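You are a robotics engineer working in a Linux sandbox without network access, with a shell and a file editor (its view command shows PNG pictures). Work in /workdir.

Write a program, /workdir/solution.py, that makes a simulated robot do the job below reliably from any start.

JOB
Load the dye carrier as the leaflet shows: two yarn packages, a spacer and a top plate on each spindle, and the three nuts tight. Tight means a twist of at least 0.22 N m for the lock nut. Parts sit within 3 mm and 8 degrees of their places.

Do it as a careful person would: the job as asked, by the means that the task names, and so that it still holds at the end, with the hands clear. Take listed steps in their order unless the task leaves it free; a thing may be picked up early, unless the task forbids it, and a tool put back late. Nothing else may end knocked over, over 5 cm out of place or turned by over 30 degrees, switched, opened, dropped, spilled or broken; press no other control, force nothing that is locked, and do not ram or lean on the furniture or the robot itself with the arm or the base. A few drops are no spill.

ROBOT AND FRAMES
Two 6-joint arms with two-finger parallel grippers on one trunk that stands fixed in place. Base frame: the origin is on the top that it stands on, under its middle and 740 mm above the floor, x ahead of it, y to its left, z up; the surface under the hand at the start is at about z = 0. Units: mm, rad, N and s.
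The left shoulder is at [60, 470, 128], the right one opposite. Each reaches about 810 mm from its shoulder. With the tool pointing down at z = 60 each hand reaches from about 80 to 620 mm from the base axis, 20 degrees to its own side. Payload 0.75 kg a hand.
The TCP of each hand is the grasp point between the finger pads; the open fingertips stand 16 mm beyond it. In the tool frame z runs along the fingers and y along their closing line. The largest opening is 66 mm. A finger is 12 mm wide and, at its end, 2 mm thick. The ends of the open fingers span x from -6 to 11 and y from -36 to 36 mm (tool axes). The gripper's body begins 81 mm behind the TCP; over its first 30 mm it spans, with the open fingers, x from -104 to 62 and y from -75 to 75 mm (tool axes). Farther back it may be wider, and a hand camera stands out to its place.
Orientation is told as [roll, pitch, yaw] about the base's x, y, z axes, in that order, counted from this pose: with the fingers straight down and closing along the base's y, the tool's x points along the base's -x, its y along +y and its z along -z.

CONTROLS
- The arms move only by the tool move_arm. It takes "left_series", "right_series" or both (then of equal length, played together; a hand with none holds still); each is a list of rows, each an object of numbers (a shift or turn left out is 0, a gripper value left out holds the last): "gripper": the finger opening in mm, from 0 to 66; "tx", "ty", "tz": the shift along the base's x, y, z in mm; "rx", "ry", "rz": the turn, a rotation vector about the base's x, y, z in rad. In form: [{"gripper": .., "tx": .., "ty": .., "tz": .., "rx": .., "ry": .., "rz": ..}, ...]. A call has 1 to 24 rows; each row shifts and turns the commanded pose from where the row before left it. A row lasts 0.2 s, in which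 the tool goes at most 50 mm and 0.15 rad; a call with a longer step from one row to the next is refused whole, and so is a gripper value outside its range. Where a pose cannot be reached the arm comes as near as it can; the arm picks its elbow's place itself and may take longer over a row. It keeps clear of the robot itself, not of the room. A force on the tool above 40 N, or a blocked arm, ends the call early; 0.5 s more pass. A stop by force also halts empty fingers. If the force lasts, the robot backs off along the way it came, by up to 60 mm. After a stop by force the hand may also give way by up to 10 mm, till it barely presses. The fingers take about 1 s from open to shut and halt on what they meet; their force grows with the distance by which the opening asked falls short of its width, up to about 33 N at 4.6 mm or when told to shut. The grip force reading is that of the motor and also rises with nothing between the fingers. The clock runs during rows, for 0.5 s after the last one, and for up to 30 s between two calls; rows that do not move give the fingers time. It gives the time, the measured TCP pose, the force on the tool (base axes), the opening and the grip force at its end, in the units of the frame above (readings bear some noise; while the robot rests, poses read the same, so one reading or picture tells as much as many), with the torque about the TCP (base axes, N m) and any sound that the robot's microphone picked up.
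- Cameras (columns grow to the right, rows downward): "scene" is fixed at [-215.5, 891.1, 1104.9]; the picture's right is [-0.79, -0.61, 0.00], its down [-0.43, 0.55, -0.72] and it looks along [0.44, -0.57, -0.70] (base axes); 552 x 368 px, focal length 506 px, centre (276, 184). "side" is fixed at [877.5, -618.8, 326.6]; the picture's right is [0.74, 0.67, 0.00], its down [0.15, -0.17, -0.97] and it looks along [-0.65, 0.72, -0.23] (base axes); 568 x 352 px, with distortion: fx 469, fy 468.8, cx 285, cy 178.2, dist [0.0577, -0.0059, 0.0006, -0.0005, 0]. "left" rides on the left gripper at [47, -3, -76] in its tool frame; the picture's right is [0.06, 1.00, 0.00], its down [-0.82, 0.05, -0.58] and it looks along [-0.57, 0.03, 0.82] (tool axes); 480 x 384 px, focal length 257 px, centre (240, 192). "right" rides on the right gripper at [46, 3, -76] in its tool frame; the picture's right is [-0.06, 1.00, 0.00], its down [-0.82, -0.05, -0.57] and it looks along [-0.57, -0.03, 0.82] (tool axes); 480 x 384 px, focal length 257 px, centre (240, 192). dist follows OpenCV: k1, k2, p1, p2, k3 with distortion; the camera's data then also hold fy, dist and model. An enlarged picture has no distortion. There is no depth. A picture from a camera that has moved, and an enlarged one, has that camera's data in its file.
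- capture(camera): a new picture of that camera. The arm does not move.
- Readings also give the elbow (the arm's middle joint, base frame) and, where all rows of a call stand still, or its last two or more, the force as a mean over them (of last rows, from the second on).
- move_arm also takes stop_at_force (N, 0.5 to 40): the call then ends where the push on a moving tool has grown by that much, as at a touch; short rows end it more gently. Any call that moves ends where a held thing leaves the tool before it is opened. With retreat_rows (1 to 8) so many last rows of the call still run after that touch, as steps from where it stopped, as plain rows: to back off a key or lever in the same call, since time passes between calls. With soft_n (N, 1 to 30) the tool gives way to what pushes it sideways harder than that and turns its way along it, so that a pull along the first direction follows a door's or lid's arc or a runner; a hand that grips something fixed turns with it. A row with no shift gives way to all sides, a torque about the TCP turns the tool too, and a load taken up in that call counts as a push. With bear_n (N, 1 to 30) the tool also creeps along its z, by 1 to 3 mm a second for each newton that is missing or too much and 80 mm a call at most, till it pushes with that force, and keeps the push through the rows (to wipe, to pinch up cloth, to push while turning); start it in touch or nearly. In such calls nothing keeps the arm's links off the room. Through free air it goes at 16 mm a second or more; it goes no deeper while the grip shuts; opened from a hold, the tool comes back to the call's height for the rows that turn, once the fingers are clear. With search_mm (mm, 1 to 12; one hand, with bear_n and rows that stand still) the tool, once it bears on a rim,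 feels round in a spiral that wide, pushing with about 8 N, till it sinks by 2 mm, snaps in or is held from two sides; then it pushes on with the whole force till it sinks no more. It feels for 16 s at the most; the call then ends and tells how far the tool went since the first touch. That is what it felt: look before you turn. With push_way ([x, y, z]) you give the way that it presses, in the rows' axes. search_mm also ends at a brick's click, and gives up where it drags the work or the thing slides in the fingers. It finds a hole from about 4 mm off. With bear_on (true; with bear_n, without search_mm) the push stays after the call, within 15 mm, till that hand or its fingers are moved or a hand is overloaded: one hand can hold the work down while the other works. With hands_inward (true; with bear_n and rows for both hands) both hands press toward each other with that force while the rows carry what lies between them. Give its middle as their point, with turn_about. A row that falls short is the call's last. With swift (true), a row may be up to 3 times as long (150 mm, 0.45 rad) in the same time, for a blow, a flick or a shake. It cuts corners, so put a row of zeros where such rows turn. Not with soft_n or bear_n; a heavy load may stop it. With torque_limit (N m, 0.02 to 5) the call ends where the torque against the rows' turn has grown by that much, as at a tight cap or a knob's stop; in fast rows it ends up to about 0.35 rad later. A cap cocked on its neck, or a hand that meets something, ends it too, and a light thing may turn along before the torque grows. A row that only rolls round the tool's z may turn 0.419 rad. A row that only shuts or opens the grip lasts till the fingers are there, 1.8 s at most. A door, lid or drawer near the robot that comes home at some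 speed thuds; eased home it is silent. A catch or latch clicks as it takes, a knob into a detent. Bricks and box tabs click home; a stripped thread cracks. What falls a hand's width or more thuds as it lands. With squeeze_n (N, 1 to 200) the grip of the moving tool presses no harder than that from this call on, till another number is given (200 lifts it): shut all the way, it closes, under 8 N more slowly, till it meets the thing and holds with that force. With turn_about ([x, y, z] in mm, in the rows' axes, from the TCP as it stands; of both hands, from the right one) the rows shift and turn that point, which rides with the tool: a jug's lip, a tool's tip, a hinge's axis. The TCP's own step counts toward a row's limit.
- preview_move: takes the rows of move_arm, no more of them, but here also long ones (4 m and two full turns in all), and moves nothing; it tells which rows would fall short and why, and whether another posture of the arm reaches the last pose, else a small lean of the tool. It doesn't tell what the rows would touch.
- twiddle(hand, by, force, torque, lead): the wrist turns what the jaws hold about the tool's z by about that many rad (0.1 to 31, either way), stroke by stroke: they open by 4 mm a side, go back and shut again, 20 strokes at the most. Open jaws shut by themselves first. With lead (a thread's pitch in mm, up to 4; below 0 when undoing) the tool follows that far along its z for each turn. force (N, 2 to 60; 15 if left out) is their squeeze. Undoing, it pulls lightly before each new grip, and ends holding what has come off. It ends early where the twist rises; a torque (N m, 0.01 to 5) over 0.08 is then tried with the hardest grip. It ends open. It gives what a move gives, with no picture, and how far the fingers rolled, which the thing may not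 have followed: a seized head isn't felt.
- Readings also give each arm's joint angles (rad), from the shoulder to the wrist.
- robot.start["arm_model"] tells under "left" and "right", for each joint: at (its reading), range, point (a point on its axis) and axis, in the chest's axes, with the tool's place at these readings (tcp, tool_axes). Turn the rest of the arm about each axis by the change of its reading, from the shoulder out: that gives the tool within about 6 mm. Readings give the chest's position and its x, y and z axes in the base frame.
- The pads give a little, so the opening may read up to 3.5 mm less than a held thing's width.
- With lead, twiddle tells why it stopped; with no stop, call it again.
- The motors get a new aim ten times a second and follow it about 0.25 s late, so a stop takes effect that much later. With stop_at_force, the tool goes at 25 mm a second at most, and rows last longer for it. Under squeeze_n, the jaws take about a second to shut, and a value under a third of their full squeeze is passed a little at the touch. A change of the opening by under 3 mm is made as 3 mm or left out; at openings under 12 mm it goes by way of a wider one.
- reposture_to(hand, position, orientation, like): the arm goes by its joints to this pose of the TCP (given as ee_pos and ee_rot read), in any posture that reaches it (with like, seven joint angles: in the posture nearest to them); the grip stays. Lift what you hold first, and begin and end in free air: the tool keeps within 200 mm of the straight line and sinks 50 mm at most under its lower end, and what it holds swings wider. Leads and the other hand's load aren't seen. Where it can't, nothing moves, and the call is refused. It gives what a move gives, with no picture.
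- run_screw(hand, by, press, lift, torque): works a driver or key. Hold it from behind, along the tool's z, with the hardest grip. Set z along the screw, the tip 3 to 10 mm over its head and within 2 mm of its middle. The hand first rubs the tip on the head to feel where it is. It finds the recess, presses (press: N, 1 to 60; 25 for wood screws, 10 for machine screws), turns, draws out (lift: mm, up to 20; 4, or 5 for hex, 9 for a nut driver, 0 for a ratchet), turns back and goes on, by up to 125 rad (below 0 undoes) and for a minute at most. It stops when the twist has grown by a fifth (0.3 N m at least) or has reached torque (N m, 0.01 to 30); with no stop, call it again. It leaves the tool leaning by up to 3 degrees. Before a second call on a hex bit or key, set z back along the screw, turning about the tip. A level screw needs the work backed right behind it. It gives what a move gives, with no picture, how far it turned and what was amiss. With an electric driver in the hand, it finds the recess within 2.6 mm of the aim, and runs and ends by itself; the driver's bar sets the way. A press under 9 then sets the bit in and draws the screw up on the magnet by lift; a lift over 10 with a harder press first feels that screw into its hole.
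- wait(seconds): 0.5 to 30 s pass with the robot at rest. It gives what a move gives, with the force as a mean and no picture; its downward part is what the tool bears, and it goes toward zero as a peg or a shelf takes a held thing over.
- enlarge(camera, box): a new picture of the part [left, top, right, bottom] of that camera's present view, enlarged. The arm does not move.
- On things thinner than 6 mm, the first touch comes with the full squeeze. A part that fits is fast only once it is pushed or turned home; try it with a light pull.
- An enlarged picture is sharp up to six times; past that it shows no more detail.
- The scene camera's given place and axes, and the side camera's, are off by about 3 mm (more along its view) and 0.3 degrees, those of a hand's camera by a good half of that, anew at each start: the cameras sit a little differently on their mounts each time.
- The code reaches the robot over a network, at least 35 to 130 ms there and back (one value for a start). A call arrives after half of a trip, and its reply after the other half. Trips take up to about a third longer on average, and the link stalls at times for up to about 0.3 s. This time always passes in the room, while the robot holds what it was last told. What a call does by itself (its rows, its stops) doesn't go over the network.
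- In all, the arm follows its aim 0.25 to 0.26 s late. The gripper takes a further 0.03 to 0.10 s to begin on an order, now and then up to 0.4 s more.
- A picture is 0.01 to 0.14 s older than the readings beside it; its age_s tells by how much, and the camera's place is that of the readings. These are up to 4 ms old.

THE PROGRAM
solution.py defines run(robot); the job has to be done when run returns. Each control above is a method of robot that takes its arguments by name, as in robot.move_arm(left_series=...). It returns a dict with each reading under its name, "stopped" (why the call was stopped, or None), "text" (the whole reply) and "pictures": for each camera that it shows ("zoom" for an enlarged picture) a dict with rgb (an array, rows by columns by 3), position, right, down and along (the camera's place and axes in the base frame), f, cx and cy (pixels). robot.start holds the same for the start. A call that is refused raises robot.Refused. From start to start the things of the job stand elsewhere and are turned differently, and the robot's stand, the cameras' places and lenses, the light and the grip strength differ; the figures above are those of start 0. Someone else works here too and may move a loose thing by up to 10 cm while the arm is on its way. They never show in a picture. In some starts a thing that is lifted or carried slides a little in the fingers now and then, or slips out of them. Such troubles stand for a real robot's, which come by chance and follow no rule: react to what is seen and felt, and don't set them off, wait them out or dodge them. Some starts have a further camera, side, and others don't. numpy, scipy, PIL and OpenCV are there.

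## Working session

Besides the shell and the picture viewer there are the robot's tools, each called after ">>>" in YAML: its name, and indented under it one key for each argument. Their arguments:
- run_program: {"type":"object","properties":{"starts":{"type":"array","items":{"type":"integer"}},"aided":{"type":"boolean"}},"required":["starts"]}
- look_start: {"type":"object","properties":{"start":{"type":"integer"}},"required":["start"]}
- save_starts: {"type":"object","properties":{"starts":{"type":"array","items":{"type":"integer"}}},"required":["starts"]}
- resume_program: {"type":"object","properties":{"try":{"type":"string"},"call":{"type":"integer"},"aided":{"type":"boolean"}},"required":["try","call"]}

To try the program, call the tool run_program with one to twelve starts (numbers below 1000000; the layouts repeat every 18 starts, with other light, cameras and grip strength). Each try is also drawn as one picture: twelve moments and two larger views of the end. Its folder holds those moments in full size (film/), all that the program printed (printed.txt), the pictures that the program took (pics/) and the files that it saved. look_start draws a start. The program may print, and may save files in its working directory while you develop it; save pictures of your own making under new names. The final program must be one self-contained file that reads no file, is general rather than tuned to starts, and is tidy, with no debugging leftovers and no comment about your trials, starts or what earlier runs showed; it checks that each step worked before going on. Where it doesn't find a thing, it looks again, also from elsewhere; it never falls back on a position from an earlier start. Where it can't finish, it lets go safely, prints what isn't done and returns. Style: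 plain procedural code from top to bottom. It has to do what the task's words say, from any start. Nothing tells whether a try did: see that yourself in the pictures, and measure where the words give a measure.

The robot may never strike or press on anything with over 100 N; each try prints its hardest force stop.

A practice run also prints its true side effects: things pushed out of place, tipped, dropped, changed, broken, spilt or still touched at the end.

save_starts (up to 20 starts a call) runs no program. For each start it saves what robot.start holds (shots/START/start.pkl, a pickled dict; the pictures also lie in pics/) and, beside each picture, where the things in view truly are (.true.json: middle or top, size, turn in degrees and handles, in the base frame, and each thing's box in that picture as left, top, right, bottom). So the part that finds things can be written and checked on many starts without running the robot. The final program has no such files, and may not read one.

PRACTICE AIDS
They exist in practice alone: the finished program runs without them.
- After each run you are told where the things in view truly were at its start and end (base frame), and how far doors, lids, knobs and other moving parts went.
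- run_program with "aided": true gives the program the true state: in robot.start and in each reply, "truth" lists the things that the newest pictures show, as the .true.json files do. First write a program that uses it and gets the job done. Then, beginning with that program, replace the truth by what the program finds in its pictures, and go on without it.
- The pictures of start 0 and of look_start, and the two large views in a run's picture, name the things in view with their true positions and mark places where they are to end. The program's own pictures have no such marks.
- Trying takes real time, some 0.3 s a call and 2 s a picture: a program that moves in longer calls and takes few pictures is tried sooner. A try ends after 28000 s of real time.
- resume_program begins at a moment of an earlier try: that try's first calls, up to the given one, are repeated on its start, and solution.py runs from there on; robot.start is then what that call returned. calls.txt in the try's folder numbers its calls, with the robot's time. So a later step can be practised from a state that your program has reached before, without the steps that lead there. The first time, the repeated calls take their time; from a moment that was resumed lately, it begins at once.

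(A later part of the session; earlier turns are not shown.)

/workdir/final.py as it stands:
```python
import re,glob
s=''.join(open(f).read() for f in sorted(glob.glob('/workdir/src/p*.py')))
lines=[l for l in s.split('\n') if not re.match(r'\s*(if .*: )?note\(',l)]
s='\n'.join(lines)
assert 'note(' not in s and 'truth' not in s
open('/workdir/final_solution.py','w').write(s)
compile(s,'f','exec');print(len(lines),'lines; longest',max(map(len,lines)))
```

View /workdir/runs/031_start118/film.png

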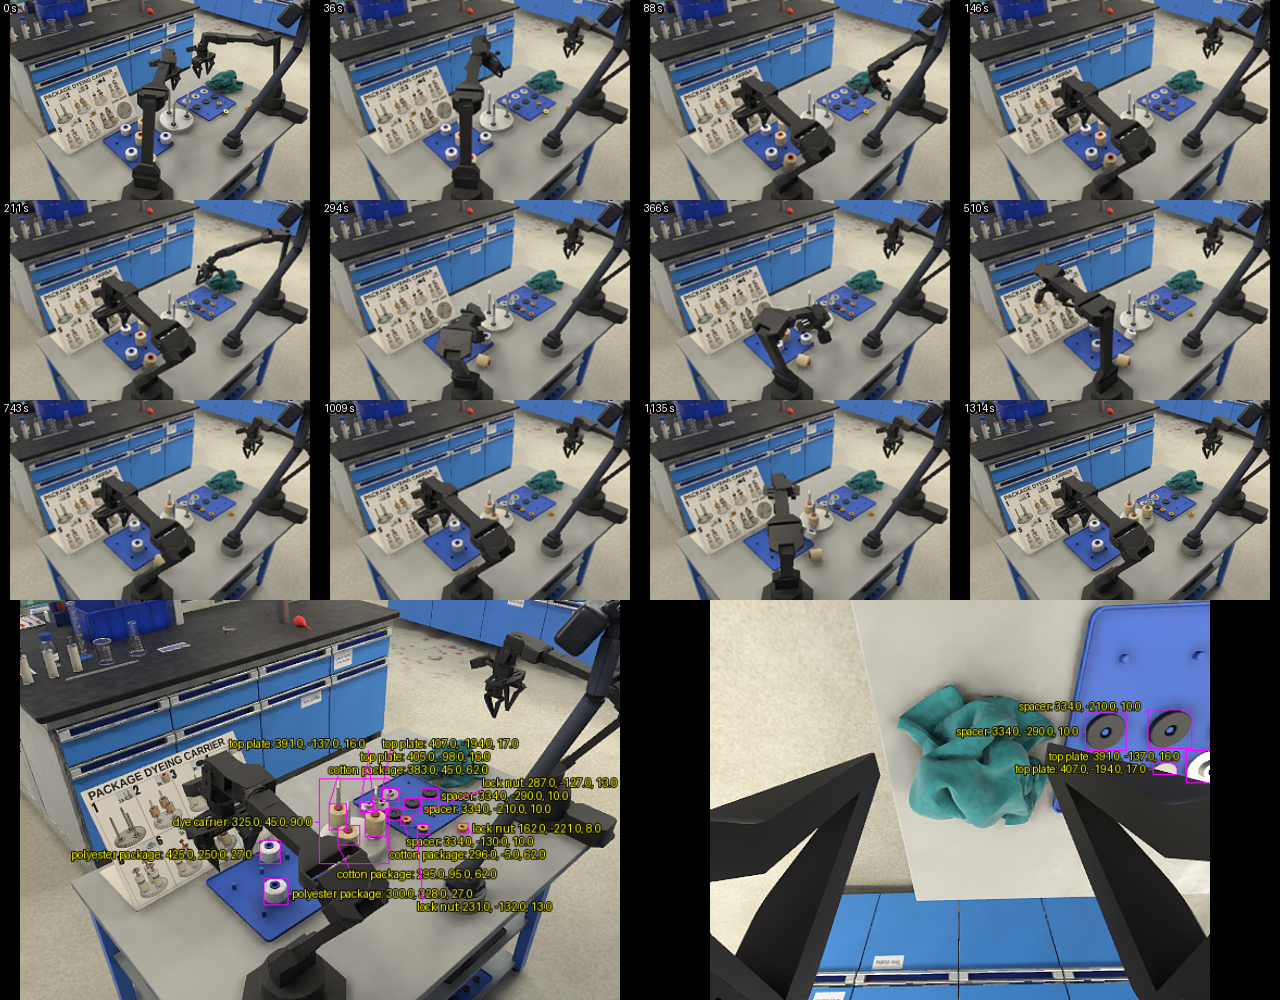

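```bash
cd /workdir; cat runs/031_start118/notes.txt | cut -c1-220 | tail -n +220 | grep -v -e ' flat ' -e ' seen ' -e ' neck ' -e 'toppled? cotton 0.[0-2]' | head -150
```

```text
246 860 LOAD cotton 1 13.63 left [146.13 235.84  59.99] 30.00 4.45 False
249 893   fit cotton [146.09 236.57  59.89] [-0.  0.  1.] 0.53 1.00
252 896   fit cotton [146.2  236.15  59.51] [-0. -0.  1.] 0.51 1.00
253 899   at [-0.69 -0.59  0.34]
254 900   width 52.40
257 903   fit cotton [147.14 235.87 145.39] [-0.01 -0.01  1.  ] 0.57 1.00
257 903  pick done
257 903  release 10.70 -1.17 131
260 906   fit cotton [280.48 146.71 270.9 ] [ 0.   -0.01  1.  ] 0.57 1.00
260 906   carrier [ 0.32 -0.28  0.  ] -0.03 0.48
261 910   creep [-6.56  1.54 -6.93  1.33  1.97 -4.66] [-1.66 -2.4   1.85]
263 911   fit cotton [303.32  88.92 250.28] [0. 0. 1.] 0.50 1.00
263 911   tip [-0.07  0.3  -0.52] 0.58 0.60
263 911   miss [-2.05 -2.99 10.28] 0.27
264 913   creep [-1.05 -1.83  5.86 -3.1  -3.71  2.31] [-1.16  0.01 -1.08]
266 914   fit cotton [304.2   92.56 247.66] [ 0. -0.  1.] 0.55 1.00
266 914   tip [-0.45  0.02 -0.38] 0.57 1.00
266 914   miss [-0.81  1.04  7.67] 0.16
267 917   creep [-3.39 -1.78  0.64  0.55 -0.38 -3.47] [-1.35 -0.56  0.57]
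269 918   fit cotton [303.49  90.37 249.04] [0. 0. 1.] 0.56 1.00
269 918   tip [ 0.48 -0.09 -0.98] 0.61 0.83
269 918   miss [-1.93 -1.4   9.04] 0.20
270 920   creep [ 1.11  0.19  1.01 -1.16 -0.45  0.34] [ 0.21  0.23 -0.41]
272 921   fit cotton [305.11  92.06 247.79] [ 0. -0.  1.] 0.54 1.00
272 921   tip [-0.59 -0.02 -0.9 ] 0.58 1.00
272 921   miss [0.24 0.61 7.79] 0.12
273 924   entry [0.57 0.04 0.79] [-0.1 -0.2  2.4]
275 925   fit cotton [305.29  91.74 227.97] [0.01 0.   1.  ] 0.55 1.00
275 925   entry [ 0.16  0.   -0.03]
276 928   low [-0.58 -0.52  0.04] [ 1.  -0.4  2.5] 52.40
280 932   carrier [0.19 0.06 0.  ] 0.16 0.46
280 932   fit cotton [304.28  91.94  92.65] [-0.    0.04  1.  ] 0.38 1.00
280 932 LOAD cotton 2 inf None None None None None
280 932  pick gone
318 976 again [333.03  40.73   0.  ] -0.02 0.43
318 976   toppled? cotton 0.31 [449.51 160.42  27.03] [-0.31  0.95 -0.01]
318 976   toppled? cotton 0.32 [558.12 328.92  35.12] [ 0.11  0.99 -0.03]
318 976 LOAD cotton 2 inf None None None None None
318 976  pick gone
356 1045 again [332.88  40.68   0.  ] -0.02 0.43
356 1045   toppled? cotton 0.32 [449.84 160.38  26.89] [-0.31  0.95 -0.03]
356 1045 LOAD cotton 2 29.44 left [449.84 160.38  26.89] -30.00 1.89 True
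359 1078   fit cotton [449.38 160.87  25.39] [-0.29  0.95 -0.06] 0.34 0.89
362 1081   fit cotton [449.62 160.83  24.72] [-0.27  0.96 -0.06] 0.39 0.34
363 1083   at [ 0.21 -0.63  1.54]
364 1085   width 52.50
367 1088   fit cotton [451.15 165.16 105.4 ] [-0.28  0.96  0.  ] 0.46 0.00
367 1088  pick done
367 1088  rest (array([152.  , 236.  ,  34.53]), array([[-0.43, -0.87, -0.25],
       [-0.75,  0.5 , -0.43],
       [ 0.5 ,  0.  , -0.87]]))
369 1094  rests {'kind': 'cotton', 'top': array([165.37, 260.71,  27.66]), 'axis': array([ 0.51,  0.86, -0.01])} [0.1 2.1 8.8]
409 1136 again [333.01  40.61   0.  ] -0.02 0.42
409 1136   toppled? cotton 0.36 [132.42 210.53  28.04] [-0.5  -0.87  0.01]
409 1136 LOAD cotton 2 6.86 left [132.42 210.53  28.04] -35.00 1.05 True
412 1169   fit cotton [132.65 211.18  26.85] [-0.5  -0.87 -0.01] 0.35 0.00
415 1172   fit cotton [133.39 211.94  27.49] [-0.5  -0.87 -0.03] 0.34 0.00
416 1174   at [-0.02 -0.32 -1.51]
417 1176   width 52.40
420 1179   fit cotton [135.14 211.79 116.25] [-0.5  -0.86 -0.  ] 0.42 0.00
420 1179  pick done
420 1179  rest (array([152.  , 236.  ,  35.35]), array([[ 0.15,  0.97, -0.21],
       [ 0.55, -0.26, -0.79],
       [-0.82,  0.  , -0.57]]))
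420 1179 refused left [-0.69 -0.43  2.49 -0.72  1.13 -1.35] [-0.49 -0.48  2.72 -1.22  1.08  2.13]
423 1192  rests {'kind': 'cotton', 'top': array([152.51, 230.76,   0.99]), 'axis': array([ 0.,  0., -1.])} [1.6 0.3 2.3]
463 1234 again [333.01  40.66   0.  ] -0.02 0.43
463 1234 LOAD cotton 2 16.79 left [151.71 230.31  59.98] 30.00 1.96 False
466 1268   fit cotton [151.67 229.7   59.55] [-0. -0.  1.] 0.54 1.00
469 1271   fit cotton [151.45 229.89  59.32] [-0. -0.  1.] 0.53 1.00
470 1274   at [ 0.34 -1.09  0.91]
471 1275   width 52.20
474 1278   fit cotton [151.76 229.94 142.27] [-0.01 -0.    1.  ] 0.56 1.00
474 1278  pick done
474 1278  release 13.48 -0.86 141
474 1278 refused left [-1.18  0.07  1.9  -0.03  1.76  0.04] [-1.19  0.04  1.45  0.17  1.18  2.84]
478 1288   fit cotton [262.71  34.33 272.56] [0. 0. 1.] 0.56 1.00
478 1288   carrier [-0.16 -0.06  0.  ] -0.31 0.43
479 1292   creep [-1.38 -3.95  2.57  5.04 -0.31 -5.33] [-0.17  0.77  1.27]
481 1293   fit cotton [302.33  -8.84 249.86] [-0.  0.  1.] 0.54 1.00
481 1293   tip [ 0.56 -0.3  -0.44] 0.53 1.00
481 1293   miss [-1.02  0.34  9.86] 0.13
482 1296   creep [ 1.62 -1.46  2.84 -3.3  -2.55  0.76] [ 0.14  0.3  -0.2 ]
484 1297   fit cotton [303.23  -9.07 249.41] [-0.  0.  1.] 0.55 1.00
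484 1297   tip [-0.06  0.11 -0.06] 0.56 1.00
484 1297   miss [-0.04 -0.17  9.41] 0.29
485 1299   entry [-1.24 -0.89  0.66] [ 2.3 -5.9  1.8]
487 1300   fit cotton [302.81  -8.93 227.93] [0.   0.01 1.  ] 0.55 1.00
487 1300   entry [-0.63 -0.28 -0.07]
488 1304   low [0.48 0.46 0.91] [ 2.6 -1.5  3.1] 52.20
492 1308   carrier [-0.35  0.16  0.  ] 0.05 0.43
492 1308   fit cotton [303.16  -8.89  91.16] [ 0.02 -0.02  1.  ] 0.44 1.00
```

```bash
cd /workdir; cat src/p5_job.py
```

```text
# ---------------------------------------------------------------- looking round
# Poses for either hand: x, distance to its own side, z, heading toward the middle and tilt in degrees.

SURVEY = [(210, 320, 260, 0, -15), (290, 270, 290, -60, -35), (360, 390, 290, -60, -35),
          (310, 90, 320, -75, -25), (160, 150, 320, -90, -35), (310, 290, 260, -135, -35)]
PARKED = (250, 470, 260, 0, 0)


def posture(hand, pose, shift=(0, 0)):
    x, y, z, heading, tilt = pose
    side = np.sign(ARM[hand]['shoulder'][1])
    axes = tool_axes(-side * np.radians(heading), np.radians(tilt))
    return inverse(hand, np.array([x + shift[0], side * (y + shift[1]), z], float), axes)


def park(robot, hand):
    goal = posture(hand, PARKED)
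    return np.abs(true_joints(hand) - goal).max() < 0.15 or travel(robot, hand, goal)


def survey(robot):
    """Pictures of the table from each empty hand; every new survey is taken from other places."""
    shift = [(0, 0), (35, 25), (25, -30), (-10, 45)][WORLD['surveys'] % 4]
    WORLD['surveys'] += 1
    views = []
    for hand, other in (HANDS[::-1], HANDS):
        if not ARM[hand]['held'] and park(robot, other):
            if ARM[hand]['opening'] < 62:
                set_fingers(robot, hand, 66)
            for pose in SURVEY:
                if travel(robot, hand, posture(hand, pose, shift)):
                    views.append(look(robot, hand))
    return views


def first_survey(robot):
    for _ in range(4):
        views = [look(robot, hand) for hand in HANDS] + survey(robot)
        seen = [sight_parts(view) for view in views]
        carrier = calibrate(views, seen)
        if carrier:
            set_carrier(*carrier)
            map_loose_parts(views, seen)
            map_table(views)
            note('cal', *[(np.degrees(arm['offsets']), arm['mount'][:3], arm['backlash']) for arm in ARM.values()])
            note('carrier', carrier, len(WORLD['clutter']), len(WORLD['bare']))
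            return True
    return False


def survey_again(robot):
    """Find the carrier anew, and the loose parts too if both hands are free to look. Gives the pictures."""
    views = survey(robot)
    if views:
        middle, yaw, quality = find_carrier(views, WORLD['carrier'][1])
        note('again', middle, yaw, quality)
        if quality > 0.3:
            set_carrier(middle, yaw)
        if len({view['hand'] for view in views}) == 2:
            map_loose_parts(views, [sight_parts(view) for view in views])
            for kind in TOPPLED_LEANS:
                map_toppled_parts(views, kind)
    return views


# ---------------------------------------------------------------- moving a part

def holds(hand):
    held = ARM[hand]['held']
    return bool(held) and abs(ARM[hand]['opening'] - grip_width(held)) < 3


def let_go(robot, hand, kind, height):
    """Open the fingers and take the hand straight up to that height."""
    set_fingers(robot, hand, max(OPENING[kind], min(ARM[hand]['opening'] + 10, 66)))
    ARM[hand]['held'] = None
    tcp = tool_pose(hand)[0]
    glide(robot, hand, np.r_[tcp[:2], max(height, tcp[2] + 15)])


def pick_up(robot, hand, part, grip, heading):
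    """Take a loose part. Gives 'done', 'again' to try from another side, or 'gone' if it isn't there."""
    kind = part['kind']
    part.setdefault('shunned', []).append(heading)
    if not travel(robot, hand, inverse(hand, *pose_over_part(grip, part, heading, *BESIDE_PART))):
        return 'again'
    if ARM[hand]['opening'] < 62:
        set_fingers(robot, hand, 66)
    views = []
    for shifts, height, opening in (((2, 5), 27, None), ((1.5,), 0, OPENING[kind])):
        views.append(look(robot, hand))
        fit = fit_loose_part(views, part, shifts)
        if not recognised(views[-1], fit, part, 0.3):
            glide(robot, hand, *pose_over_part(grip, part, heading, LIFT))
            return 'gone'
        part.update(fit)
        tcp, axes = pose_over_part(grip, part, heading, height)
        if posture_cost(hand, inverse(hand, tcp, axes)) == np.inf or toppled(part) and 'tilt' not in grip:
            return 'again'
        glide(robot, hand, tcp, axes, step=30 if height else 9, opening=opening)
    note('  at', tool_pose(hand)[0] - tcp)
    for _ in range(2):
        if 2.6 < norm(tool_pose(hand)[0] - tcp) < 9:
            glide(robot, hand, tcp + 18 * UP, axes)
            glide(robot, hand, tcp, axes, step=9)
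            note('  at', tool_pose(hand)[0] - tcp)
    if norm(tool_pose(hand)[0] - tcp) < 3.5:
        set_fingers(robot, hand, 0)
        ARM[hand]['held'] = grip_on(part, tcp, axes)
        note('  width', ARM[hand]['opening'])
    if not holds(hand):
        let_go(robot, hand, kind, tcp[2] + LIFT)
        return 'again'
    WORLD['loose'] = [other for other in WORLD['loose'] if other is not part]
    glide(robot, hand, tcp + LIFT * UP, axes, step=20)
    if holds(hand) and (measure_held(look(robot, hand)) or 'tilt' in grip):
        return 'done'
    if holds(hand):
        glide(robot, hand, tcp, axes, step=12, free=False)
    let_go(robot, hand, kind, tcp[2] + LIFT)
    return 'gone'


def put_down(robot, hand):
    """Set the held part on a bare spot of the table and let go."""
    pose = plan_rest(hand)
    note(' rest', pose)
    if pose is None or not travel(robot, hand, inverse(hand, pose[0] + LIFT * UP, pose[1])):
        return False
    if holds(hand):
        glide(robot, hand, *pose, step=12, free=False)
        WORLD['loose'].append(held_part(hand))
        note(' rests', held_part(hand), ARM[hand]['force'])
    let_go(robot, hand, ARM[hand]['held']['kind'], pose[0][2] + LIFT)
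    return True


def empty_hand(robot, hand):
    if not (holds(hand) and put_down(robot, hand)):
        set_fingers(robot, hand, 66)
        ARM[hand]['held'] = None


def line_up(robot, hand, index, heading):
    """From beside the spindle, bring the held part's bore over its tip. False if either isn't seen."""
    view, sides = look(robot, hand), None
    if not (holds(hand) and measure_held(view)):
        return False
    track_carrier(past_held_part(view))
    u, v = np.clip(project(view, held_part(hand)['top']), (90, 72), (390, 312)).astype(int).tolist()
    for attempt in range(6):
        sides = creep(robot, hand, *pose_over_spindle(ARM[hand]['held'], index, heading, HOVER), sides)
        view = look(robot, hand, [u - 90, v - 72, u + 90, v + 72])
        if not (holds(hand) and (measure_held(view, (1,)) or measure_held(view))):
            return False
        tip = tip_through_bore(view, index)
        if tip is not None:
            middle, yaw = WORLD['carrier']
            set_carrier(middle + np.r_[tip[:2] - WORLD['spindles'][index], 0], yaw)
        if attempt and not WORLD['carrier_seen']:
            break
        part = held_part(hand)
        miss = norm(held_bottom(hand)[:2] - WORLD['spindles'][index])
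        skew = norm(part['axis'][:2]) * HEIGHT[part['kind']]
        note('  miss', held_bottom(hand) - np.r_[WORLD['spindles'][index], SPINDLE_TIP], np.degrees(norm(part['axis'][:2])))
        if miss < 0.8 + 0.15 * attempt and skew < 1 + 0.2 * attempt:
            break
    return WORLD['carrier_seen']


def thread_on(robot, hand, index):
    """Lower the held part over the spindle's tip, and draw back if it lands on the tip instead."""
    (tcp, axes), bottom = tool_pose(hand), held_bottom(hand)
    aim = np.r_[WORLD['spindles'][index], SPINDLE_TIP - (10 if ARM[hand]['held']['kind'] == 'nut' else 12)]
    glide(robot, hand, np.r_[tcp[:2], tcp[2] + aim[2] - bottom[2]], axes, step=5, free=False)
    note('  entry', held_bottom(hand) - aim, ARM[hand]['force'])
    if holds(hand) and measure_held(look(robot, hand)) and held_bottom(hand)[2] < SPINDLE_TIP - 5:
        note('  entry', held_bottom(hand) - aim)
        return True
    glide(robot, hand, tcp + 5 * UP, axes)
    return False


def lower_and_release(robot, hand, height):
    part = held_part(hand)
    tcp, axes = tool_pose(hand)
    way_down = part['top'][2] - height - 1
    if way_down > 2:
        glide(robot, hand, tcp - way_down * UP, axes, step=9, free=False)
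        note('  low', tool_pose(hand)[0] - tcp + way_down * UP, ARM[hand]['force'], ARM[hand]['opening'])
    let_go(robot, hand, part['kind'], SPINDLE_TIP + 35)


def check_seated(robot, hand, kind, index):
    """Look down the spindle: is the part in its place? This also keeps track of the carrier."""
    view = look(robot, hand)
    WORLD['stacks'][index][kind] = SEATED_TOP[kind]
    track_carrier(view)
    seat = np.r_[WORLD['spindles'][index], SEATED_TOP[kind]]
    fit = fit_near([view], {'kind': kind, 'top': seat, 'axis': UP}, (1.5, 4))
    if confirmed(view, fit, 0.25) and abs(fit['top'][2] - seat[2]) < 6:
        return True
    del WORLD['stacks'][index][kind]
    if not seen_on_spindle(survey_again(robot), kind, index):
        return False
    WORLD['stacks'][index][kind] = SEATED_TOP[kind]
    return True


def set_on_spindle(robot, hand, index):
    """Put the held part on a spindle. False if it is lost, has to be gripped anew or isn't seated."""
    kind, shunned = ARM[hand]['held']['kind'], []
    WORLD['carrier_seen'] = False
    for attempt in range(7):
        cost, heading, height = plan_release(hand, ARM[hand]['held'], index, shunned)
        note(' release', cost, heading, height)
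        if cost == np.inf or not holds(hand):
            break
        beside = pose_over_spindle(ARM[hand]['held'], index, heading, *BESIDE_SPINDLE)
        arrived = travel(robot, hand, inverse(hand, *beside))
        if arrived and line_up(robot, hand, index, heading) and thread_on(robot, hand, index):
            lower_and_release(robot, hand, height)
            return check_seated(robot, hand, kind, index)
        if attempt or not arrived:
            shunned.append(heading)
        if arrived and holds(hand) and (attempt % 2 or not WORLD['carrier_seen']):
            survey_again(robot)
            park(robot, HANDS[hand == 'left'])
    empty_hand(robot, hand)
    return False


def load_part(robot, kind, index):
    """Take a part of this kind to a spindle. If none can be taken as it lies, one is first set down better."""
    for _ in range(14):
        _, hand, part, grip, heading = plan_transfer(kind, index)
        if not hand:
            _, hand, part, grip, heading = plan_righting([part for part in WORLD['loose'] if part['kind'] == kind])
        note('LOAD', kind, index, _, hand, part and part['top'], grip and np.degrees(grip.get('tilt', np.arcsin(grip['axis'][0]))), heading, grip and 'tilt' in grip)
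        outcome = 'gone'
        if hand and park(robot, HANDS[hand == 'left']):
            outcome = pick_up(robot, hand, part, grip, heading)
        note(' pick', outcome)
        if outcome == 'done' and 'tilt' in grip:
            empty_hand(robot, hand)
        elif outcome == 'done' and set_on_spindle(robot, hand, index):
            return True
        if outcome != 'again':
            survey_again(robot)
    return False
```

```bash
cd /workdir; python3 final.py; sed -n 1,420p final_solution.py
```

```text
1811 lines; longest 120
"""Load the dye carrier: cotton packages, spacers, polyester packages, top plates and lock nuts.

Lengths are in mm and angles in rad, in the base frame unless a name or comment says otherwise.
"""
import cv2
import numpy as np
from scipy.optimize import least_squares
from scipy.spatial.transform import Rotation

UP = np.array([0.0, 0.0, 1.0])
HANDS = ('left', 'right')

# The parts in the leaflet's order. A part's place is the middle of its top face.
ORDER = ('cotton', 'spacer', 'polyester', 'plate', 'nut')
PACKAGES = ('cotton', 'polyester')
HEIGHT = {'cotton': 60, 'spacer': 10, 'polyester': 44, 'plate': 14, 'nut': 15}
RADIUS = {'cotton': 27, 'spacer': 23, 'polyester': 27, 'plate': 25, 'nut': 15}
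GRIP_WIDTH = {'cotton': 52.3, 'spacer': 44.4, 'polyester': 52.3, 'plate': 22.8, 'nut': 28.5}
OPENING = {'cotton': 66, 'spacer': 56, 'polyester': 66, 'plate': 36, 'nut': 42}
SEATED_TOP = {'washer': 31, 'cotton': 91, 'spacer': 101, 'polyester': 145, 'plate': 159, 'nut': 184}
TOPPLED_LEANS = {'cotton': (90,), 'polyester': (90,), 'nut': (50, 90, 180)}
TRAY_FLOOR = 5
SPINDLE_TIP = 180
SPINDLE_CIRCLE = 58
CARRIER_RADIUS = 94

ARM = {}
WORLD = {}


# ---------------------------------------------------------------- kinematics
# Joint vectors hold waist, shoulder, elbow, forearm roll, wrist pitch and wrist roll, with signs
# chosen so that both arms share one model.

MOVING_JOINTS = [0, 1, 3, 4, 5, 6]
FINGERS_DOWN = np.diag([-1.0, 1.0, -1.0])
DEAD_BAND = np.array([3.0, 17.0, 9.0, 4.0, 4.0, 4.0]) * 1e-3
WAIST_LIMIT = 1.34


def norm(v):
    return float(np.linalg.norm(v))


def unit(v):
    return np.asarray(v, float) / norm(v)


def turn(vector):
    return cv2.Rodrigues(np.asarray(vector, float))[0]


def turn_vector(matrix):
    return Rotation.from_matrix(matrix).as_rotvec()


def turn_onto(a, b):
    """The smallest rotation that takes the unit vector a to the unit vector b."""
    cross = np.cross(a, b)
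    if norm(cross) < 1e-9:
        return np.eye(3) if a @ b > 0 else np.diag([1.0, -1.0, -1.0])
    return turn(unit(cross) * np.arctan2(norm(cross), a @ b))


def about_y(a):
    c, s = np.cos(a), np.sin(a)
    return np.array([[c, 0, s], [0, 1, 0], [-s, 0, c]])


def about_z(a):
    c, s = np.cos(a), np.sin(a)
    return np.array([[c, -s, 0], [s, c, 0], [0, 0, 1]])


def tool_axes(heading, tilt):
    """Fingers that close along a level line and lean toward the heading by the tilt."""
    return about_z(heading) @ about_y(np.pi - tilt)


def wrapped(a):
    return (a + np.pi) % (2 * np.pi) - np.pi


def set_up_arm(start, hand):
    model = start['arm_model'][hand]
    points = np.array(model['point']) + start['chest position']
    side = np.sign(model['axis'][0][2])
    signs = np.array([side, 1, 1, side, 1, side])
    limits = np.sort(np.array(model['range'])[MOVING_JOINTS] * signs[:, None], axis=1)
    limits[0] = -WAIST_LIMIT, WAIST_LIMIT
    upper = points[3] - points[1]
    ARM[hand] = arm = {
        'signs': signs,
        'limits': limits,
        'shoulder': points[1],
        'upper': norm(upper),
        'lean': np.arccos(unit(upper)[2]) - model['at'][1],
        'fore': norm(points[5] - points[3]),
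        'hand': norm(np.array(model['tcp']) + start['chest position'] - points[5]),
        'offsets': np.zeros(6),
        'mount': np.zeros(6),
        'backlash': 0.0,
        'slack': 0.0,
        'side': np.zeros(6),
        'lag': np.c_[[0, 0.012, 0.003, 0, 0, 0], [0, 6e-5, 1e-5, 0, 0, 0], DEAD_BAND],
        'lag_doubt': np.array([np.diag([0.008, gain, 0.3 * band]) ** 2 for gain, band in
                               zip([0, 5e-5, 4e-5, 1e-4, 1e-4, 0], DEAD_BAND)]),
        'opening': start[hand + '_gripper_width'],
        'held': None,
    }
    arm['joints'] = np.array(start[hand + '_joint angles'])[MOVING_JOINTS] * signs
    arm['command'] = arm['joints'].copy()


def forward(hand, q):
    """TCP, tool axes, elbow and wrist for the joint vector q."""
    arm = ARM[hand]
    waist = about_z(q[0])
    elbow = arm['shoulder'] + arm['upper'] * (waist @ about_y(q[1] + arm['lean']))[:, 2]
    fore = waist @ about_y(q[1] + q[2])
    wrist = elbow + arm['fore'] * fore[:, 2]
    axes = fore @ about_z(q[3]) @ about_y(q[4]) @ about_z(q[5])
    return wrist + arm['hand'] * axes[:, 2], axes, elbow, wrist


def inverse(hand, tcp, axes, near=None):
    """The elbow-up joint vector for a tool pose, or None where the arm is too short."""
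    arm = ARM[hand]
    reach = tcp - arm['hand'] * axes[:, 2] - arm['shoulder']
    a, b, d = arm['upper'], arm['fore'], norm(reach)
    if not abs(a - b) + 1 < d < a + b:
        return None
    waist = np.arctan2(reach[1], reach[0])
    upper = np.arctan2(norm(reach[:2]), reach[2]) - np.arccos((a * a + d * d - b * b) / (2 * a * d))
    fore = upper + np.arccos((d * d - a * a - b * b) / (2 * a * b))
    m = (about_z(waist) @ about_y(fore)).T @ axes
    q = np.array([waist, upper - arm['lean'], fore - upper + arm['lean'], np.arctan2(m[1, 2], m[0, 2]),
                  np.arccos(np.clip(m[2, 2], -1, 1)), np.arctan2(m[2, 1], -m[2, 0])])
    return q if near is None else near + wrapped(q - near)


def correction(hand):
    """What has to be added to the joint readings to give the true joint angles."""
    arm = ARM[hand]
    return arm['offsets'] - [arm['backlash'] * arm['slack'], 0, 0, 0, 0, 0]


def true_joints(hand):
    return ARM[hand]['joints'] + correction(hand)


def tool_pose(hand):
    return forward(hand, true_joints(hand))[:2]


def limit_margin(hand, q):
    """How far the true joint vector q stays from the joints' stops."""
    reading = q - ARM[hand]['offsets']
    limits = ARM[hand]['limits']
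    return min((reading - limits[:, 0]).min(), (limits[:, 1] - reading).min())


def elbow_bend(hand, q):
    return q[2] - ARM[hand]['lean'] - max(ARM[hand]['offsets'][2], 0)


# ---------------------------------------------------------------- motion
# The soft joints rest off their command by a sag, which grows with the lever of the arm's weight,
# and by a friction band. Both are learned from every move and added to the next command.

def lag_terms(hand, q, side):
    _, axes, elbow, wrist = forward(hand, q)
    outward = about_z(q[0])[:, 0]
    weight = wrist + 80 * axes[:, 2]
    fall = np.cross(weight - wrist, -UP)
    pitch_axis = axes @ about_z(-q[5])[:, 1]
    levers = [0, ((weight + elbow) / 2 - ARM[hand]['shoulder']) @ outward * 1.4 - 300,
              (weight - elbow) @ outward - 280, fall @ unit(wrist - elbow), fall @ pitch_axis, 0]
    return np.c_[np.ones(6), levers, -side]


def command_for(hand, q, side):
    arm = ARM[hand]
    aim = q - (lag_terms(hand, q, side) * arm['lag']).sum(axis=1)
    return np.clip(aim, arm['limits'][:, 0] + 0.004, arm['limits'][:, 1] - 0.004)


def learn_lag(hand, changes):
    arm = ARM[hand]
    terms = lag_terms(hand, arm['joints'], arm['side'])
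    for j, change in enumerate(changes):
        doubt = arm['lag_doubt'][j]
        doubt += np.diag([0.0007 + 0.004 * min(abs(change), 1), 0, 0.0002]) ** 2
        if change * arm['side'][j] > 0.002:
            gain = doubt @ terms[j] / (terms[j] @ doubt @ terms[j] + 0.002 ** 2)
            surprise = arm['joints'][j] - arm['command'][j] - terms[j] @ arm['lag'][j]
            arm['lag'][j] += gain * np.clip(surprise, -0.025, 0.025)
            doubt -= np.outer(gain, terms[j] @ doubt)


def take_readings(reply):
    for hand, arm in ARM.items():
        q = np.array(reply[hand + '_joint angles'])[MOVING_JOINTS] * arm['signs']
        arm['slack'] = np.clip(arm['slack'] + (q[0] - arm['joints'][0]) / max(arm['backlash'], 1e-3), -1, 1)
        arm['joints'] = q
        arm['opening'] = reply[hand + '_gripper_width']
        arm['torque'] = np.array(reply[hand + '_ft_torque'])
    return reply


def reading_for(hand, q):
    """The joint readings at which the arm will truly stand at q, coming from where it is."""
    arm = ARM[hand]
    change = q[0] - true_joints(hand)[0]
    slack = np.sign(change) if abs(change) > 0.001 else arm['slack']
    return q - arm['offsets'] + [arm['backlash'] * slack, 0, 0, 0, 0, 0]


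def command_joints(robot, hand, command):
    tcp, axes = forward(hand, command)[:2]
    return take_readings(robot.reposture_to(
        hand=hand, position=tcp.tolist(),
        orientation=Rotation.from_matrix(axes @ FINGERS_DOWN).as_euler('xyz').tolist(),
        like=np.insert(command * ARM[hand]['signs'], 2, 0).tolist()))


def finish_move(robot, hand, reply, command, side):
    """Note the arm's new command and tell whether the move ran to its end.

    A move that is cut short leaves the command unknown, so the arm is then told to stay where it is.
    """
    arm = ARM[hand]
    arrived = not reply['stopped'] and 'out of reach' not in reply['text']
    arm['side'] = side * arrived
    arm['command'] = command if arrived else command_for(hand, arm['joints'], arm['side'])
    if not arrived:
        try:
            command_joints(robot, hand, arm['command'])
        except robot.Refused:
            arm['command'] = arm['joints'].copy()
    return arrived


def rows_between(a, b):
    shift, spin = b[0] - a[0], turn_vector(b[1] @ a[1].T)
    count = int(max(norm(shift) / 49, norm(spin) / 0.147)) + 1
    return [dict(zip(('tx', 'ty', 'tz', 'rx', 'ry', 'rz'), (np.r_[shift, spin] / count).tolist()))
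            for _ in range(count)]


def follow(robot, hand, path, free=True, opening=None, **options):
    """Move through a list of true joint vectors. `free` says that the hand touches nothing."""
    arm = ARM[hand]
    before = goal = arm['joints']
    command, side = arm['command'], arm['side']
    rows = [] if opening is None else [{'gripper': opening}]
    for q in path:
        reading = reading_for(hand, q)
        side = np.where(np.abs(reading - goal) > 0.0015 / len(path), np.sign(reading - goal), side)
        aim = command_for(hand, reading, side)
        rows += rows_between(forward(hand, command), forward(hand, aim))
        goal, command = reading, aim
    rows.append({})
    for first in range(0, len(rows), 24):
        reply = take_readings(robot.move_arm(**{hand + '_series': rows[first:first + 24]}, **options))
        if not finish_move(robot, hand, reply, command, side):
            return False
    if free:
        learn_lag(hand, goal - before)
    return True


def joint_line(a, b, step):
    return list(np.linspace(a, b, int(np.abs(b - a).max() / step) + 2)[1:])


def move_joints(robot, hand, q):
    """Go quickly to the true joint vector q; shoulder and elbow rather end too high than too low."""
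    arm = ARM[hand]
    goal = reading_for(hand, q)
    change = np.where(np.abs(goal - arm['joints']) > 0.06, goal - arm['joints'], 0)
    side = np.where(change, np.sign(change), [0, -1, -1, 0, 0, 0])
    command = command_for(hand, goal, side)
    try:
        reply = command_joints(robot, hand, command)
    except robot.Refused:
        return follow(robot, hand, joint_line(true_joints(hand), q, 0.09))
    if not finish_move(robot, hand, reply, command, side):
        return False
    learn_lag(hand, change)
    return True


def glide(robot, hand, tcp, axes=None, step=30, free=True, opening=None):
    """Move the tool along a straight line, `step` mm a row, as far as the arm reaches."""
    origin, start_axes = tool_pose(hand)
    spin = np.zeros(3) if axes is None else turn_vector(axes @ start_axes.T)
    count = int(max(norm(tcp - origin) / step, norm(spin) / 0.11)) + 1
    shares = np.arange(1, count + 1) / count
    if count > 1:
        shares = np.insert(shares, -1, 1 - 0.3 / count)
    path = [true_joints(hand)]
    for share in shares:
        q = inverse(hand, origin + share * (tcp - origin), turn(share * spin) @ start_axes, path[-1])
        if q is None or np.abs(q - path[-1]).max() > 0.8:
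            break
        path.append(q)
    return follow(robot, hand, path[1:], free, opening) and len(path) > len(shares)


def creep(robot, hand, tcp, axes, sides=None):
    """Come down on a pose with each joint arriving from a set side, so that its friction repeats.

    Without `sides` they are those that the joints keep on the way further down. Gives the sides.
    """
    q = inverse(hand, tcp, axes, true_joints(hand))
    lower = inverse(hand, tcp - 10 * UP, axes, q)
    if q is None or lower is None:
        return sides
    if sides is None:
        sides = np.where(lower - q > [0, -0.002, 0, 0, 0, 0], 1, -1)
    run_up = sides * np.maximum(np.abs(lower - q), 0.01)
    path = joint_line(true_joints(hand), q - run_up, 0.05) + [q - share * run_up for share in (1, 0.55, 0.2, 0)]
    if follow(robot, hand, path, free=False):
        ARM[hand]['lag'][:, 0] += 0.6 * np.clip(true_joints(hand) - q, -0.015, 0.015)
    return sides


def set_fingers(robot, hand, opening):
    take_readings(robot.move_arm(**{hand + '_series': [{'gripper': opening}]}))


# ---------------------------------------------------------------- clearance and choice of poses

LIFT = 85
BESIDE_PART = (80, 35)
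BESIDE_SPINDLE = (32, 60)
HOVER = 9
TILTS = np.radians(np.arange(-45, 56, 5))
LYING_COST = 100


def box_points(x, y, z):
    """Points on the faces of a box, at most 12 mm apart."""
    grid = np.stack(np.meshgrid(*[np.linspace(a, b, int(abs(b - a) / 12) + 2) for a, b in (x, y, z)]), -1)
    inside = np.zeros(grid.shape[:3], bool)
    inside[1:-1, 1:-1, 1:-1] = True
    return grid[~inside]


HAND_BODY = np.vstack([
    box_points((-25, 25), (-76, 76), (-98, -72)),
    box_points((-28, 28), (-32, 32), (-235, -98)),
    box_points((-105, -55), (-25, 25), (-145, -83)),
    box_points((-55, 62), (-22, 22), (-111, -81)),
    box_points((25, 62), (-18, 18), (-95, -62)),
])


def shut_finger_points():
    points = []
    for z in np.linspace(16, -62, 9):
        share = min((16 - z) / 61, 1)
        for x in np.linspace(-6 - 18 * share, 6 + 24 * share, 5):
            for y in np.linspace(0, 2 + 30 * share, 3):
                points += [(x, y, z), (x, -y, z)]
    return np.array(points)


SHUT_FINGERS = shut_finger_points()


def finger_points(opening):
    """Points on the two fingers in turn, in the tool frame."""
    return SHUT_FINGERS + np.resize([(0, opening / 2, 0), (0, -opening / 2, 0)], SHUT_FINGERS.shape)


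def middle_of(part):
    return part['top'] - HEIGHT[part['kind']] / 2 * part['axis']


def rim_points(part, margin=0):
    return np.vstack([circle(part['top'] - depth * part['axis'], part['axis'], radius + margin, 24)
                      for radius, *depths in PROFILE[part['kind']] for depth in depths])


def toppled(part):
    return part['axis'][2] < 0.9


def obstacles(without=None):
    """Everything the hand has to keep off, as upright cylinders (x, y, radius, top)."""
    found = [(0, 0, 35, 900), (0, 0, 65, 70)] + WORLD['clutter']
    found += [(*arm['shoulder'][:2], radius, top) for arm in ARM.values() for radius, top in ((105, 20), (92, 170))]
    for part in WORLD['loose']:
        if part is not without:
            middle, lean = middle_of(part), norm(part['axis'][:2])
            half, radius = HEIGHT[part['kind']] / 2, RADIUS[part['kind']]
            top = middle[2] + half * abs(part['axis'][2]) + radius * lean
            found.append((*middle[:2], min(radius + half * lean, np.hypot(radius, half)), top))
    if WORLD['spindles'] is not None:
        found.append((*WORLD['spindles'].mean(axis=0), CARRIER_RADIUS, SEATED_TOP['washer']))
        for place, stack in zip(WORLD['spindles'], WORLD['stacks']):
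            found.append((*place, 7, SPINDLE_TIP))
            found += [(*place, RADIUS[kind], top) for kind, top in stack.items()]
    return np.array(found, float)


def gap(points, cylinders):
    """The least gap between the points and the cylinders, 99 at the most."""
    low, high = points.min(axis=0), points.max(axis=0)
    apart = np.maximum(low[:2] - cylinders[:, :2], cylinders[:, :2] - high[:2]).max(axis=1) - cylinders[:, 2]
    near = cylinders[np.maximum(apart, low[2] - cylinders[:, 3]) < 99]
    sideways = np.hypot(points[:, :1] - near[:, 0], points[:, 1:2] - near[:, 1]) - near[:, 2]
    return np.maximum(sideways, points[:, 2:] - near[:, 3]).min(initial=99)


def clearance(hand, q, cylinders, fingers):
    """The least gap between the hand and its surroundings; a tray's rim counts as being everywhere."""
    tcp, axes, elbow, wrist = forward(hand, q)
```

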